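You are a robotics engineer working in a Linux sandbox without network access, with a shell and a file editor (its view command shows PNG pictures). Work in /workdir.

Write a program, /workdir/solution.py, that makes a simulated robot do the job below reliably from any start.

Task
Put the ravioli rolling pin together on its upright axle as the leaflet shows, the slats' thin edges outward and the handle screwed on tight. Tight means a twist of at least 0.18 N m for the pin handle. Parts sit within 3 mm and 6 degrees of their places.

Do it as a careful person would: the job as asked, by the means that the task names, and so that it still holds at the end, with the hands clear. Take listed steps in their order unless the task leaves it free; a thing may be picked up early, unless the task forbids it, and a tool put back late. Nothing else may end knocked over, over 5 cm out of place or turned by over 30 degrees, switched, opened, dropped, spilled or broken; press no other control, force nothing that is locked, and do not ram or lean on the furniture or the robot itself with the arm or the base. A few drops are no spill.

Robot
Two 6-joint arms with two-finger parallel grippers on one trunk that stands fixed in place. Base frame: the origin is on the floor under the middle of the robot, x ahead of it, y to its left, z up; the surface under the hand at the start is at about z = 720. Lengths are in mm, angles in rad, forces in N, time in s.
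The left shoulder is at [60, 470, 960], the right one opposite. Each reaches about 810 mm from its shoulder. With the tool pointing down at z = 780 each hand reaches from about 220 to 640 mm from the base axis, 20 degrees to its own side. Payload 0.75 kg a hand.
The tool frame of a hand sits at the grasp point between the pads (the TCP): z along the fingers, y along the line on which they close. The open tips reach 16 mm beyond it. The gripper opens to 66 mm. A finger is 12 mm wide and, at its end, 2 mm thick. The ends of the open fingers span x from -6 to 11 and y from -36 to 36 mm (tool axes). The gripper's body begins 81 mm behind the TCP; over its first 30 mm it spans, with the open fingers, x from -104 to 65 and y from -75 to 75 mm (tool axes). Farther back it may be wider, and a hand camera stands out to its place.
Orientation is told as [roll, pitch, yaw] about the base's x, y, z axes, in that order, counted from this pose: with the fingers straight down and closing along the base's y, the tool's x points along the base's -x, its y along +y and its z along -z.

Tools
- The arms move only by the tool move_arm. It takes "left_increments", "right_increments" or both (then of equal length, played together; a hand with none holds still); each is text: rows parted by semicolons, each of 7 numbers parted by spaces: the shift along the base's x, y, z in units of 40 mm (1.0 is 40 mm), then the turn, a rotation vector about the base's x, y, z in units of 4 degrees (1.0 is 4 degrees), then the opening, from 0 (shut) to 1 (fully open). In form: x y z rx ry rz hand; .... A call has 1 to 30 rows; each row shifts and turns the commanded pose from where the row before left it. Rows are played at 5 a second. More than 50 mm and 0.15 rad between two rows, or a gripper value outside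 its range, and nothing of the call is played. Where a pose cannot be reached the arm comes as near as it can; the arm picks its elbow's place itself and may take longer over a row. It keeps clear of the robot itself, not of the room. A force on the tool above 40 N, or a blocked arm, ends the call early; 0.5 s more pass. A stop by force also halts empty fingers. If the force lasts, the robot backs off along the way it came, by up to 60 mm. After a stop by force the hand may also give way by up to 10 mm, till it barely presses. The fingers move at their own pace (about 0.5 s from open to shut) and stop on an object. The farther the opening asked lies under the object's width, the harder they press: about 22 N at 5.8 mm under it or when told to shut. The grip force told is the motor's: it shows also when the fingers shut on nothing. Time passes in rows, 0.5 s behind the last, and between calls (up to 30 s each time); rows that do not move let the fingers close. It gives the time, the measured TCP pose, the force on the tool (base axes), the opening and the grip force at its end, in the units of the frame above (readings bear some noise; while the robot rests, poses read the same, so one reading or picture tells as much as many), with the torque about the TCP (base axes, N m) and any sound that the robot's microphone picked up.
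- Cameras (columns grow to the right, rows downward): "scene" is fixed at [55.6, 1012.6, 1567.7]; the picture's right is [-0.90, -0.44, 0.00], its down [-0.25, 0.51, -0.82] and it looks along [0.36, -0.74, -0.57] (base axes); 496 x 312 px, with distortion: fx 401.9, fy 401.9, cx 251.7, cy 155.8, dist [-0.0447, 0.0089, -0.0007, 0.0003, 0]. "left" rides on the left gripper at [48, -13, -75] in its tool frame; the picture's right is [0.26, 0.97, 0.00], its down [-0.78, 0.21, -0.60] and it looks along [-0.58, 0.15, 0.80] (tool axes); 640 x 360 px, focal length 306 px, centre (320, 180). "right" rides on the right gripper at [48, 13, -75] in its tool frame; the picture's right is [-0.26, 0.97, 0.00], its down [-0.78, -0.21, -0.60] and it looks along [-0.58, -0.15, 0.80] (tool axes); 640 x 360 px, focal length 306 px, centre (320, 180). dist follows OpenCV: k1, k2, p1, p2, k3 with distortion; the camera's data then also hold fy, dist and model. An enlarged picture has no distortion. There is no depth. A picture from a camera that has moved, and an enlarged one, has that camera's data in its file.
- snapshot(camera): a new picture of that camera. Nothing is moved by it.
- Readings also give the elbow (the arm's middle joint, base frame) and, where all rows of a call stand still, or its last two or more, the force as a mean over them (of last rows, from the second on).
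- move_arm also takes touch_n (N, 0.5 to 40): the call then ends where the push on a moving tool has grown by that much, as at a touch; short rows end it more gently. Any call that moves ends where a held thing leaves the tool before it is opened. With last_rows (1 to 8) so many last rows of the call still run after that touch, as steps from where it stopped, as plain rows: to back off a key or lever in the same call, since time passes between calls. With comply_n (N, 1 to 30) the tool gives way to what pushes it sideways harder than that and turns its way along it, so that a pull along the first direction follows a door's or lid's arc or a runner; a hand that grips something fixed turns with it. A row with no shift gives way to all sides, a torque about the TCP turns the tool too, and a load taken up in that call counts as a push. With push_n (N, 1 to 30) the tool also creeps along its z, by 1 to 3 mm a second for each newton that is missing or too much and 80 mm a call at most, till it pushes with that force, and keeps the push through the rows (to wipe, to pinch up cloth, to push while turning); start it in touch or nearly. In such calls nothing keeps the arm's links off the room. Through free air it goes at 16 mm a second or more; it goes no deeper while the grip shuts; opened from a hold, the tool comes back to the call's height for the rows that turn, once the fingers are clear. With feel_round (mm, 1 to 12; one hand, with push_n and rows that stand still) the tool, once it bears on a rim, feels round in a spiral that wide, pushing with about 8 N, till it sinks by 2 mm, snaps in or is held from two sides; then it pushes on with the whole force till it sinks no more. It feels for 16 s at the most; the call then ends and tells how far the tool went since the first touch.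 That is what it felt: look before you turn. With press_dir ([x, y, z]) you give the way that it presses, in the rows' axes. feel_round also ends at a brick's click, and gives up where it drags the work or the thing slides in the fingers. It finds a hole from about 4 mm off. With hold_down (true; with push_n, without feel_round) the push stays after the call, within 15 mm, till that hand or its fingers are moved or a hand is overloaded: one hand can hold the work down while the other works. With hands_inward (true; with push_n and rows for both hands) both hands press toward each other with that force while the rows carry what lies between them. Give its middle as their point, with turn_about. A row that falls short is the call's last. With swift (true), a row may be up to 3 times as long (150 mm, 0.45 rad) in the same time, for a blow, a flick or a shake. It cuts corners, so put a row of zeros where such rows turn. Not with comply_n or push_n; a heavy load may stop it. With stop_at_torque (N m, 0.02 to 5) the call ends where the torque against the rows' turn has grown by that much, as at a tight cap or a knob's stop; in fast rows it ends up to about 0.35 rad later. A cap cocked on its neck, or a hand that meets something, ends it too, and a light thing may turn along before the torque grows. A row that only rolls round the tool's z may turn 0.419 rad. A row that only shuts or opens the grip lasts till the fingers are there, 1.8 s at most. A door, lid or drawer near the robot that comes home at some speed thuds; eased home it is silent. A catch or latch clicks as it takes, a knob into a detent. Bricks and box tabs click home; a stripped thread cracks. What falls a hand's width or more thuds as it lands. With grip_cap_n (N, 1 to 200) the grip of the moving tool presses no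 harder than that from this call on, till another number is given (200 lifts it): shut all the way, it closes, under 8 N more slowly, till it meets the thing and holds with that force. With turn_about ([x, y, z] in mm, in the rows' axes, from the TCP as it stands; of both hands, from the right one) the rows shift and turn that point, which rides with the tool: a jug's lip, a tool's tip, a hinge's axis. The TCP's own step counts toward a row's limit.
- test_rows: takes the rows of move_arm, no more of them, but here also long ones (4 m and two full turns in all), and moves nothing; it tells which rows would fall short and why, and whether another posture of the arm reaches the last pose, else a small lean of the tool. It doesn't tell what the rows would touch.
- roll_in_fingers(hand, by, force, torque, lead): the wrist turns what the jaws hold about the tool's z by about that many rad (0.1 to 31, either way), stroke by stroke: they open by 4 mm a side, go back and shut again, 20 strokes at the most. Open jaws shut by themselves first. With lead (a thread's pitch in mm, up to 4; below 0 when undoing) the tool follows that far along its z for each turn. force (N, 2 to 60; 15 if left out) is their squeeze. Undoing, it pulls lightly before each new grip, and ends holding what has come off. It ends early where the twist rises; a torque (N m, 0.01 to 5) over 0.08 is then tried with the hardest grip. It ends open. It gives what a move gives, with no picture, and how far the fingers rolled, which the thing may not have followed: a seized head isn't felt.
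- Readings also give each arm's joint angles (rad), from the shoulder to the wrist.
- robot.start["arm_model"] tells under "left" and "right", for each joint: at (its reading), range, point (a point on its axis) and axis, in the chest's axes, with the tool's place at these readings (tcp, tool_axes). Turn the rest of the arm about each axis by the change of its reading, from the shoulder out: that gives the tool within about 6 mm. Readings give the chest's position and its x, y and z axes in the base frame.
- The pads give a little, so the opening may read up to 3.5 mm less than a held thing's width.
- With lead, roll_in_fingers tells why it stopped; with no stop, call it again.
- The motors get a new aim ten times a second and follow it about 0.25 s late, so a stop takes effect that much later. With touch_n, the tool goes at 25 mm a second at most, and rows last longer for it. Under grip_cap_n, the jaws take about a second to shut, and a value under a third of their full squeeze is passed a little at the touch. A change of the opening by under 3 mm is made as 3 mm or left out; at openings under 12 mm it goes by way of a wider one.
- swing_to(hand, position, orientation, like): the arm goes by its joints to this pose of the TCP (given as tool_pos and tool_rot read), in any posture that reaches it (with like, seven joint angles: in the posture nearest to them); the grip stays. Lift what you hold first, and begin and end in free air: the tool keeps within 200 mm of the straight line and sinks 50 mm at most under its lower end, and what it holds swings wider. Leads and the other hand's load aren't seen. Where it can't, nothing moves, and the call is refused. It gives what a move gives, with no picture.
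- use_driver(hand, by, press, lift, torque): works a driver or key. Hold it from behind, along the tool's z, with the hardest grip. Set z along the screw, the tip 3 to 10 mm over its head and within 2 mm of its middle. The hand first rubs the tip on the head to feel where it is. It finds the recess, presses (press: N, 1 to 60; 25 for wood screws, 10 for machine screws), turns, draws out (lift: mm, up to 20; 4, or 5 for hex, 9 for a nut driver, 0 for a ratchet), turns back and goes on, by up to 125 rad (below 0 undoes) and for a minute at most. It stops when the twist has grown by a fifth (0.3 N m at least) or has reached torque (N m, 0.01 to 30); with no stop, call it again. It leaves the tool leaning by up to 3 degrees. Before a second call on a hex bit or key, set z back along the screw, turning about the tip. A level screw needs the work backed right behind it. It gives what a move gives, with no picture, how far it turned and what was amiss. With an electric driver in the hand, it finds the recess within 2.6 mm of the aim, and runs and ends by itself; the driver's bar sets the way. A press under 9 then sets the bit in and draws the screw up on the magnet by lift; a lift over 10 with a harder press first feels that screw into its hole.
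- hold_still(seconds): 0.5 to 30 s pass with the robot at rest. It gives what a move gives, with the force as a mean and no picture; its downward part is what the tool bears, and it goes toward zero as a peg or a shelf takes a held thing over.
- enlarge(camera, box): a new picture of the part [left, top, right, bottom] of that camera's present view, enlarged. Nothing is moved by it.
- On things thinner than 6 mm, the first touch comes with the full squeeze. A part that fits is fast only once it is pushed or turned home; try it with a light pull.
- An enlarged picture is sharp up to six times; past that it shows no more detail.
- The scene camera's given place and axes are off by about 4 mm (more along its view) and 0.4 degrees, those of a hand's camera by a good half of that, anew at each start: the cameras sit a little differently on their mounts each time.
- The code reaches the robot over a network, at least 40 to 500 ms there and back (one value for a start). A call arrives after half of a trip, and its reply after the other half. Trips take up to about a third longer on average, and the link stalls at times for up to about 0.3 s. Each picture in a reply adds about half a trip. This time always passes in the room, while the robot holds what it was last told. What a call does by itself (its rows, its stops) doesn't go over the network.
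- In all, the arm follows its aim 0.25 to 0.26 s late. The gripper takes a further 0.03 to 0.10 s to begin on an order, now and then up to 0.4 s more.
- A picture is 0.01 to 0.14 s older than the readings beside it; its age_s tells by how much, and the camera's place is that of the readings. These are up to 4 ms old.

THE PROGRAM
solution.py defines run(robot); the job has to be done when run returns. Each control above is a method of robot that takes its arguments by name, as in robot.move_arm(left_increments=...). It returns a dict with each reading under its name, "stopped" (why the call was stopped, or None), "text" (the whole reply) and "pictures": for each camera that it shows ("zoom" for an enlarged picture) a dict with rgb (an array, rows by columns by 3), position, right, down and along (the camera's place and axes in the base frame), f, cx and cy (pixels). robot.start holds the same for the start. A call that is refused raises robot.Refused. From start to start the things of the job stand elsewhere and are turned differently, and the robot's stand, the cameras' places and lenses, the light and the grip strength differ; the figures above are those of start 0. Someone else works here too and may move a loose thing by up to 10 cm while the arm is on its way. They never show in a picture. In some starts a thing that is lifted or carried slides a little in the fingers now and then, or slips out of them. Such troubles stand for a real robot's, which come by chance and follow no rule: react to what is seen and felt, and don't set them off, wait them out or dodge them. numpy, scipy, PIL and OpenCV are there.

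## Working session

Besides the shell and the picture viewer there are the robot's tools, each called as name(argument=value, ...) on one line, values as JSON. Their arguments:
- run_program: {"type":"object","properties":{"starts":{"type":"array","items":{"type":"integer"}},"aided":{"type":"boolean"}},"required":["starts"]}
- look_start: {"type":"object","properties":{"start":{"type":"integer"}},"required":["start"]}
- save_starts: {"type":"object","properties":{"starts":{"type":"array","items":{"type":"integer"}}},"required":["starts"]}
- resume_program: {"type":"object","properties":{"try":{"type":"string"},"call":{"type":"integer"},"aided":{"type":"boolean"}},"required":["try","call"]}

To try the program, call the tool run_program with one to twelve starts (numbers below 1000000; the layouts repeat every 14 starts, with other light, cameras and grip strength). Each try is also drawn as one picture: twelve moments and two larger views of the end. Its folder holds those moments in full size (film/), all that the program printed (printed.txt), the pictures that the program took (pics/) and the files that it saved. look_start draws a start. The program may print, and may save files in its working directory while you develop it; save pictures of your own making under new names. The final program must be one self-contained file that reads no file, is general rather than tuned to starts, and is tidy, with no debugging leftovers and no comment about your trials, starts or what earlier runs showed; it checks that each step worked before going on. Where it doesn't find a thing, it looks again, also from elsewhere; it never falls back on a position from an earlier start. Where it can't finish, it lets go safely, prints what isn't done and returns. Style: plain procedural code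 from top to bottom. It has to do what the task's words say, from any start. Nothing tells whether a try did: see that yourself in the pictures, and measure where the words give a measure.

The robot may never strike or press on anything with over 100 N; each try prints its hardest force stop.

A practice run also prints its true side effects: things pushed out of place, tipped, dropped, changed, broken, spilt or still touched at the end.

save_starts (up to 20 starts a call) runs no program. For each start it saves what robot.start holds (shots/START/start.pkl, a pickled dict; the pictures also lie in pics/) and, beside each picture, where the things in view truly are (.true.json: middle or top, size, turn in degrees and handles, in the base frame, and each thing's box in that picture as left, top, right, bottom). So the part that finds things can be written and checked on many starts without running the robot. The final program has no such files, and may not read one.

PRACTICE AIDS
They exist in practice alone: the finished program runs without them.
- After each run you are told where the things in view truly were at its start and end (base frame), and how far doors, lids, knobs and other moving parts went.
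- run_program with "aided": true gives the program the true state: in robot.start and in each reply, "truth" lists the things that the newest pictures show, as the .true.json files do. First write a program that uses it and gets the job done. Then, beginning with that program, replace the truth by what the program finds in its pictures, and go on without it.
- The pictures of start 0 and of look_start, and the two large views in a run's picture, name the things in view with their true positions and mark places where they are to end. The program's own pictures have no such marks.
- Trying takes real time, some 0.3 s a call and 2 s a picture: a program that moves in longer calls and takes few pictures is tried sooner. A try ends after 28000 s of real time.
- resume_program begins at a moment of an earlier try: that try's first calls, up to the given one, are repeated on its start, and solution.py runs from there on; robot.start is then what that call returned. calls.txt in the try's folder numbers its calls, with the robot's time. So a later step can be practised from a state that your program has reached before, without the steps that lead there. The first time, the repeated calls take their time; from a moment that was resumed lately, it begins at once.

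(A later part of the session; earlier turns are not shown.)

```bash
cd /workdir && cat dev/p5_map.py
```

```text
# ---------------------------------------------------------------- where everything truly is
#
# One Kalman filter holds each arm's errors (joint offsets, a part of them that changes with the
# posture, and the camera's mount) and the pose of each thing. A thing's frame is in the base's
# axes, or in the tool's while a hand holds it.

THINGS = []
LOST = []
FILTER = {"cov": np.zeros((36, 36))}
OFFSET_DOUBT = np.array([15, 18, 18, 35, 25, 50]) * 1e-3
POSTURE_DOUBT = np.array([5, 5, 5, 5, 5, 7]) * 1e-3
HOLDER_SOCKETS = fourfold([(28, 28)])


def doubts(shift, angle):
    return np.diag(np.r_[np.broadcast_to(shift, 3), np.broadcast_to(angle, 3)] ** 2)


def adjoint(frame):
    """Turns a nudge of a frame into the same motion in the axes that the frame stands in."""
    result = np.kron(np.eye(2), frame[:3, :3])
    result[:3, 3:] = np.cross(frame[:3, 3], frame[:3, :3].T).T
    return result


def read_tool(reply, hand):
    return pose(reply[hand + "_tool_pos"], Rotation.from_euler("xyz", reply[hand + "_tool_rot"]).as_matrix() @ TOOL_DOWN)


def set_up_arms(start):
    THINGS.clear()
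    FILTER["cov"] = np.zeros((36, 36))
    for number, hand in enumerate(HANDS):
        model = start["arm_model"][hand]
        joints = np.delete(model["at"], 2)
        ARMS[hand] = {
            "shoulder": np.add(model["point"][1], start["chest position"]), "mirror": np.sign(model["axis"][0][2]),
            "limits": np.delete(model["range"], 2, axis=0), "joints": joints, "command": None, "learnt": np.zeros((2, 6)),
            "read": read_tool(start, hand), "gap": start[hand + "_finger_gap"], "opening": OPEN,
            "errors": np.zeros(18), "at": 18 * number, "grey": 0.0, "table": np.ones(3)}
        ARMS[hand]["mount"] = inverse(read_tool(start, hand)) @ prepare(start["pictures"][hand])["read"]
        span = slice(18 * number, 18 * number + 18)
        FILTER["cov"][span, span] = np.diag(np.r_[OFFSET_DOUBT, POSTURE_DOUBT, [2.5] * 3, [0.004] * 3] ** 2)


def note_joints(hand, joints):
    """Take in new joint readings: the farther a joint went, the less its error is known."""
    arm, cov = ARMS[hand], FILTER["cov"]
    travel = abs(joints - arm["joints"])
    kept, span = np.exp(-travel / 2), np.arange(6, 12) + arm["at"]
    cov[span] *= kept[:, None]
    cov[:, span] *= kept
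    cov[span, span] += (1 - kept ** 2) * POSTURE_DOUBT ** 2 + np.minimum(travel, 5e-4) ** 2
    arm["errors"][6:12] *= kept
    arm["joints"] = joints


def take_in(reply):
    """Note a reply's finger gaps, forces and joint angles; the tool's pose sharpens the coarse angles."""
    weights = 1 / np.repeat([0.3, 0.001], 3)
    for hand, arm in ARMS.items():
        tool = read_tool(reply, hand)
        arm.update(gap=reply[hand + "_finger_gap"], force=reply[hand + "_force"], torque=reply[hand + "_ft_torque"])
        if np.linalg.norm(offset(arm["read"], tool) * weights) > 0.7:
            joints = np.delete(reply[hand + "_joint angles"], 2)
            slopes = joint_slopes(hand, joints) * weights[:, None]
            miss = offset(forward(hand, joints)[0], tool) * weights
            note_joints(hand, joints + np.linalg.solve(slopes.T @ slopes + np.eye(6) / 6e-4 ** 2, slopes.T @ miss))
            arm["read"] = tool


def joint_errors(hand):
    return ARMS[hand]["errors"][:6] + ARMS[hand]["errors"][6:12]


def true_joints(hand):
    return ARMS[hand]["joints"] + joint_errors(hand)


def tool_pose(hand):
    return forward(hand, true_joints(hand))[0]


def camera_in_tool(hand):
    return nudge(ARMS[hand]["mount"], ARMS[hand]["errors"][12:])


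def camera_pose(hand):
    return tool_pose(hand) @ camera_in_tool(hand)


def thing_pose(thing):
    return tool_pose(thing["hand"]) @ thing["frame"] if thing["hand"] else thing["frame"]


def tool_motion(hand):
    """How the tool moves (base axes) with each entry of the filter; nothing for no hand."""
    motion = np.zeros((6, len(FILTER["cov"])))
    if hand:
        at = ARMS[hand]["at"]
        motion[:, at:at + 12] = np.tile(adjoint(tool_pose(hand)) @ joint_slopes(hand, true_joints(hand)), 2)
    return motion


def camera_motion(hand):
    motion = tool_motion(hand)
    motion[:, ARMS[hand]["at"] + 12:ARMS[hand]["at"] + 18] = adjoint(camera_pose(hand))
    return motion


def thing_motion(thing):
    motion = tool_motion(thing["hand"])
    if "at" in thing:
        motion[:, thing["at"]:thing["at"] + 6] = adjoint(thing_pose(thing))
    return motion


def seen_from(hand, thing):
    """A thing's pose in a hand camera's axes, and how it is nudged by the filter's entries."""
    frame = thing_pose(thing)
    return inverse(camera_pose(hand)) @ frame, adjoint(inverse(frame)) @ (thing_motion(thing) - camera_motion(hand))


def fuse(hand, thing, fit):
    """Correct the filter by a shape that was fitted to a picture of this hand's camera."""
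    sight = inverse(fit["frame"])[:3, 3]
    floor = doubts(0.03 + 3e-4 * np.linalg.norm(sight), 0.004)
    floor[:3, :3] += np.outer(sight, sight) * 0.004 ** 2
    soften = np.linalg.inv(np.eye(6) + fit["information"] @ floor)
    information, pull, cov = soften @ fit["information"], soften @ fit["pull"], FILTER["cov"]
    done = np.zeros(len(cov))
    for _ in range(3):
        frame, slopes = seen_from(hand, thing)
        gain = cov @ slopes.T @ np.linalg.inv(np.eye(6) + information @ slopes @ cov @ slopes.T)
        step = gain @ (information @ (offset(frame, fit["frame"]) + slopes @ done) + pull) - done
        for arm in ARMS.values():
            arm["errors"] += step[arm["at"]:arm["at"] + 18]
        for other in THINGS:
            other["frame"] = nudge(other["frame"], step[other["at"]:other["at"] + 6])
        done += step
    cov = cov - gain @ information @ slopes @ cov
    FILTER["cov"] = (cov + cov.T) / 2


def put(thing, frame, doubt, hand=None, follows=None):
    """Set a thing's pose (base axes) and its holder; follows is the motion that it shares."""
    if "at" not in thing:
        thing["at"] = len(FILTER["cov"])
        FILTER["cov"] = np.pad(FILTER["cov"], (0, 6))
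    THINGS[:] = [other for other in THINGS if other is not thing] + [thing]
    cov, span = FILTER["cov"], slice(thing["at"], thing["at"] + 6)
    slopes = np.zeros((6, len(cov)))
    if follows is not None:
        slopes[:, :follows.shape[1]] = adjoint(inverse(frame)) @ (follows - tool_motion(hand)[:, :follows.shape[1]])
    shared, own = slopes @ cov, slopes @ cov @ slopes.T + doubt
    cov[span], cov[:, span] = shared, shared.T
    cov[span, span] = own
    thing.update(hand=hand, frame=inverse(tool_pose(hand)) @ frame if hand else frame, missed=0)


def loosen(thing, doubt):
    FILTER["cov"][thing["at"]:thing["at"] + 6, thing["at"]:thing["at"] + 6] += doubt


def jostle(things, frame, doubt, angle=0.0):
    """Things have moved as one: turned about a frame's z by an angle, and by a nudge of it with that covariance."""
    motion, cov = frame @ pose(axes=turn(2, angle)) @ inverse(frame), FILTER["cov"]
    slopes = np.zeros((len(cov), 6))
    for thing in things:
        span, after = slice(thing["at"], thing["at"] + 6), motion @ thing["frame"]
        change = adjoint(inverse(after) @ thing["frame"])
        cov[span] = change @ cov[span]
        cov[:, span] = cov[:, span] @ change.T
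        thing["frame"], slopes[span] = after, adjoint(inverse(after) @ frame)
    cov += slopes @ doubt @ slopes.T


def forget(thing):
    """Give a thing up, and note where the search for it should begin."""
    LOST.append(np.clip(thing_pose(thing)[:2, 3], [260, -550], [640, 550]))
    THINGS[:] = [other for other in THINGS if other is not thing]
    thing["state"] = "lost"


def things_of(kind, *states):
    return [thing for thing in THINGS if kind in (None, thing["kind"]) and (not states or thing["state"] in states)]


def axle_pose():
    return things_of("axle")[0]["frame"]


def pin_moved(doubt, angle=0.0):
    """The pin spins freely in its stand and its parts have some play: note a turn, known to within doubt."""
    jostle(things_of("axle") + things_of(None, "placed"), axle_pose(), doubts(0.15, [0.0015, 0.0015, doubt]), angle)
    for thing in things_of(None, "placed"):
        loosen(thing, doubts([0.1, 0.1, 0.03], [0.002, 0.002, 0.01]))


def table_doubt(frame, shift, angle):
    """The covariance of a thing that rests on the table: it may slide and turn about the vertical."""
    back = np.kron(np.eye(2), frame[:3, :3].T)
    return back @ doubts([shift, shift, 0.3], [0.004, 0.004, angle]) @ back.T


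# ---------------------------------------------------------------- looking

WANTED = {"axle": 1, "holder": 1, "disc": 4, "collar": 1, "sleeve": 3, "handle": 1, "slat": 4}
DARK = ("collar", "handle")
LYING = turn(1, np.pi / 2)
# Ways to rest on the table: kind, height, axes, and the turn after which it looks the same.
RESTS = [("axle", 0, np.eye(3), np.pi / 2), ("holder", 0, np.eye(3), np.pi / 2), ("disc", 4, np.eye(3), np.pi / 2),
         ("collar", 4, np.eye(3), 0), ("handle", 13.9, turn(1, np.radians(91.5)), 2 * np.pi), ("sleeve", 20, np.eye(3), 0),
         ("sleeve", 14, LYING, np.pi), ("handle", 40, np.eye(3), 0), ("slat", 3.6, LYING @ turn(2, np.radians(76)), 2 * np.pi)]


def blockers_for(hand, thing=None):
    """The shapes that may hide a thing from a hand's camera, with their poses in its axes."""
    camera = inverse(camera_pose(hand))
    result = [(FINGERS[side], camera @ nudge(tool_pose(other), [0, side * ARMS[other]["gap"] / 2, 0, 0, 0, 0]))
              for other in HANDS for side in (1, -1)]
    return result + [(SHAPES[other["kind"]], camera @ thing_pose(other)) for other in THINGS if other is not thing]


def silhouette(view, shape, frame, grow=0):
    mask = np.zeros(view["level"].shape, np.uint8)
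    corners = carry(frame, shape["faces"][:, :3])
    for triangle in np.round(project(view, corners[corners[..., 2].min(axis=1) > 3]).clip(-2e4, 2e4)).astype(np.int32):
        cv2.fillConvexPoly(mask, triangle, 1)
    return cv2.dilate(mask, np.ones((2 * grow + 1, 2 * grow + 1), np.uint8)) > 0


def table_points(hand, view, pixels, height=0):
    """Where the rays through pixels meet the level that lies so high over the table."""
    camera = camera_pose(hand)
    rays = np.insert((pixels - view["centre"]) / view["f"], 2, 1, axis=-1) @ camera[:3, :3].T
    return camera[:3, 3] + rays * ((TABLE + height - camera[2, 3]) / np.minimum(rays[..., 2:], -1e-3))


def on_table(points):
    return (points[..., 0] > 195) & (points[..., 0] < 730) & (abs(points[..., 1]) < 640)


def all_pixels(view):
    return np.stack(np.meshgrid(np.arange(view["size"][0]), np.arange(view["size"][1])), axis=-1)


def take_picture(robot, hand, point=None, radius=0):
    """A hand camera's whole view, or enlarged so that a ball round a point fills it."""
    arm = ARMS[hand]
    if point is None:
        view = prepare(robot.snapshot(camera=hand)["pictures"][hand])
        bare = on_table(table_points(hand, view, all_pixels(view))) & (view["level"] > 0.25)
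        if bare.mean() > 0.15:
            arm["grey"] = np.percentile(view["warmth"][bare], 40)
            arm["table"] = np.median(view["rgb"][bare & (abs(view["warmth"] - arm["grey"]) < 0.03)], axis=0)
    else:
        lens = prepare(robot.start["pictures"][hand])
        centre = carry(inverse(camera_pose(hand)), point)
        half = np.clip(lens["f"] * radius / max(centre[2], 1) / lens["size"][1], 1 / 12, 1 / 2) * lens["size"]
        middle = np.clip(project(lens, centre), half, lens["size"] - half)
        box = np.round(np.r_[middle - half, middle + half]).astype(int)
        view = prepare(robot.enlarge(camera=hand, box=box.tolist())["pictures"]["zoom"])
    view["grey"] = arm["grey"]
    return view


def observe(hand, view, thing):
    """Fit a thing to a view and take that in. True if found, False if missing, None if out of sight."""
    guess, slopes = seen_from(hand, thing)
    spread = slopes @ FILTER["cov"] @ slopes.T + doubts(0.15, 0.004)
    blockers = blockers_for(hand, thing)
    for _ in range(2):
        fit = fit_shape(view, SHAPES[thing["kind"]], guess, spread, blockers)
        if fit is None:
            return None
        miss = offset(guess, fit["frame"])
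        if fit["share"] > 0.48 and miss @ np.linalg.solve(spread, miss) < 40:
            fuse(hand, thing, fit)
            thing["missed"] = 0
            return True
    thing["missed"] += 2 if fit["share"] < 0.2 and fit["count"] > 120 else 1
    return False


def observe_fingers(hand, view):
    """Find the open fingers' ends, which tells how the camera sits on the gripper."""
    shape = joined(*[moved(FINGER_ENDS[side], pose([0, side * ARMS[hand]["gap"] / 2, 0])) for side in (1, -1)])
    shape["edges"] = shape["edges"][shape["edges"][:, :2, 2].max(axis=1) > 0]
    fingers = {"hand": hand, "frame": np.eye(4)}
    guess, slopes = seen_from(hand, fingers)
    dark = dict(view, warmth=0.4 * (np.median(view["level"]) * 1.3 - view["level"]), grey=0)
    fit = fit_shape(dark, shape, guess, slopes @ FILTER["cov"] @ slopes.T + doubts(0.1, 0.001))
    if fit and fit["share"] > 0.5:
        fuse(hand, fingers, fit)


def wood_masks(hand, view):
    """Which pixels show light wood, and which dark red wood."""
    red, green, blue = np.moveaxis(view["rgb"] / ARMS[hand]["table"] * ARMS[hand]["table"].mean(), -1, 0)
    wood = ((red - blue) / (red + green + blue + 0.12) > 0.06) & (red > green)
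    yellow = green - blue > 0.42 * (red - blue)
    return wood & yellow, wood & ~yellow


def holder_shape():
    return joined(SHAPES["holder"], *[moved(SHAPES["slat"], pose([x, y, 84], turn(2, k * np.pi / 2)))
                                     for k, (x, y) in enumerate(HOLDER_SOCKETS)])


def seeds(hand, view, colour, blob, shape, height, axes, period):
    """Poses on the table near a blob at which a shape's silhouette matches a colour mask best."""
    camera, found = inverse(camera_pose(hand)), []
    middle = (shape["edges"][:, 0].min(axis=0) + shape["edges"][:, 0].max(axis=0)) / 2
    place = table_points(hand, view, np.argwhere(blob).mean(axis=0)[::-1], height + 0.5 * middle[2])
    for yaw in np.arange(0, period - 1e-6, np.pi / 8) if period else [0.0]:
        frame = pose([place[0], place[1], TABLE + height], turn(2, yaw) @ axes)
        pixel = project(view, carry(camera, frame[:3, 3]))
        centred = dict(view, centre=view["centre"] + view["size"] // 2 - pixel)
        inside = silhouette(centred, shape, camera @ frame)
        band = silhouette(centred, shape, camera @ frame, 3) & ~inside
        if not 0 < inside.sum() < 3 * blob.sum():
            continue
        kernel = (inside / inside.sum() - 0.6 * band / max(band.sum(), 1)).astype(np.float32)
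        scores = cv2.filter2D(colour.astype(np.float32), -1, kernel, borderType=cv2.BORDER_CONSTANT)
        scores *= cv2.dilate(blob.astype(np.uint8), np.ones((15, 15), np.uint8))
        best = np.array(np.unravel_index(scores.argmax(), scores.shape))[::-1]
        found.append((scores.max(), pose(table_points(hand, view, best, height), frame[:3, :3])))
    found.sort(key=lambda entry: -entry[0])
    return [frame for score, frame in found[:4] if score > 0.35 and on_table(frame[:3, 3])]


def discover(hand, view):
    """Add the things that a view shows on the table and that are not known yet."""
    light, dark = wood_masks(hand, view)
    region = on_table(table_points(hand, view, all_pixels(view)))
    for kind, height, axes, period in RESTS:
        colour = light | dark if kind in ("axle", "holder") else dark if kind in DARK else light
        shape = holder_shape() if kind == "holder" and not things_of("slat") else SHAPES[kind]
        while len(things_of(kind)) < WANTED[kind] and (kind != "slat" or things_of("holder")):
            blockers = blockers_for(hand)
            free = ~np.any([silhouette(view, *blocker, 2) for blocker in blockers], axis=0)
            count, labels, stats, _ = cv2.connectedComponentsWithStats(
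                cv2.morphologyEx((colour & free & region).astype(np.uint8), cv2.MORPH_CLOSE, np.ones((3, 3), np.uint8)))
            options = []
            for label in [label for label in range(1, count) if stats[label, cv2.CC_STAT_AREA] > 60]:
                for frame in seeds(hand, view, colour & free, labels == label, shape, height, axes, period):
                    guess, slopes = seen_from(hand, {"hand": None, "frame": frame})
                    spread = table_doubt(frame, 10 if kind in ("axle", "holder") else 4, 0.2 if period else 0.01)
                    fit = fit_shape(view, shape, guess, spread + slopes @ FILTER["cov"] @ slopes.T, blockers)
                    if fit is None or fit["count"] < 0.6 * len(outline(view, shape, fit["frame"])[0]):
                        continue
                    inside = silhouette(view, shape, fit["frame"])
                    cut = inside[[0, -1]].sum() + inside[:, [0, -1]].sum() > 0.6 * np.sqrt(inside.sum())
                    if not cut and fit["share"] > 0.68 and colour[inside & free].sum() > 0.6 * (inside & free).sum():
                        options.append((fit["share"], frame, fit))
            if not options:
                break
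            _, frame, fit = max(options, key=lambda option: option[0])
            seen = camera_pose(hand) @ fit["frame"]
            spin = seen[:3, :3] @ axes.T
            frame = pose([*seen[:2, 3], TABLE + height], turn(2, np.arctan2(spin[1, 0] - spin[0, 1], spin[0, 0] + spin[1, 1])) @ axes)
            thing = {"kind": kind, "state": "fixed" if kind in ("axle", "holder") else "loose"}
            put(thing, frame, table_doubt(frame, 60, 0.3 if period else 0.01))
            fuse(hand, thing, fit)
            if kind == "holder":
                for x, y in HOLDER_SOCKETS:
                    put({"kind": "slat", "state": "stored", "facing": False}, thing["frame"] @ pose([x, y, 84]),
                        doubts([0.8, 0.8, 0.4], [0.012, 0.012, 0.05]), follows=thing_motion(thing))


def observe_all(hand, view):
    """Check every known thing against a view, the nearest to its middle first."""
    camera = inverse(camera_pose(hand))
    for thing in sorted(THINGS, key=lambda thing: -unit(carry(camera, thing_pose(thing)[:3, 3]))[2]):
        if thing.get("facing", True):
            observe(hand, view, thing)
```

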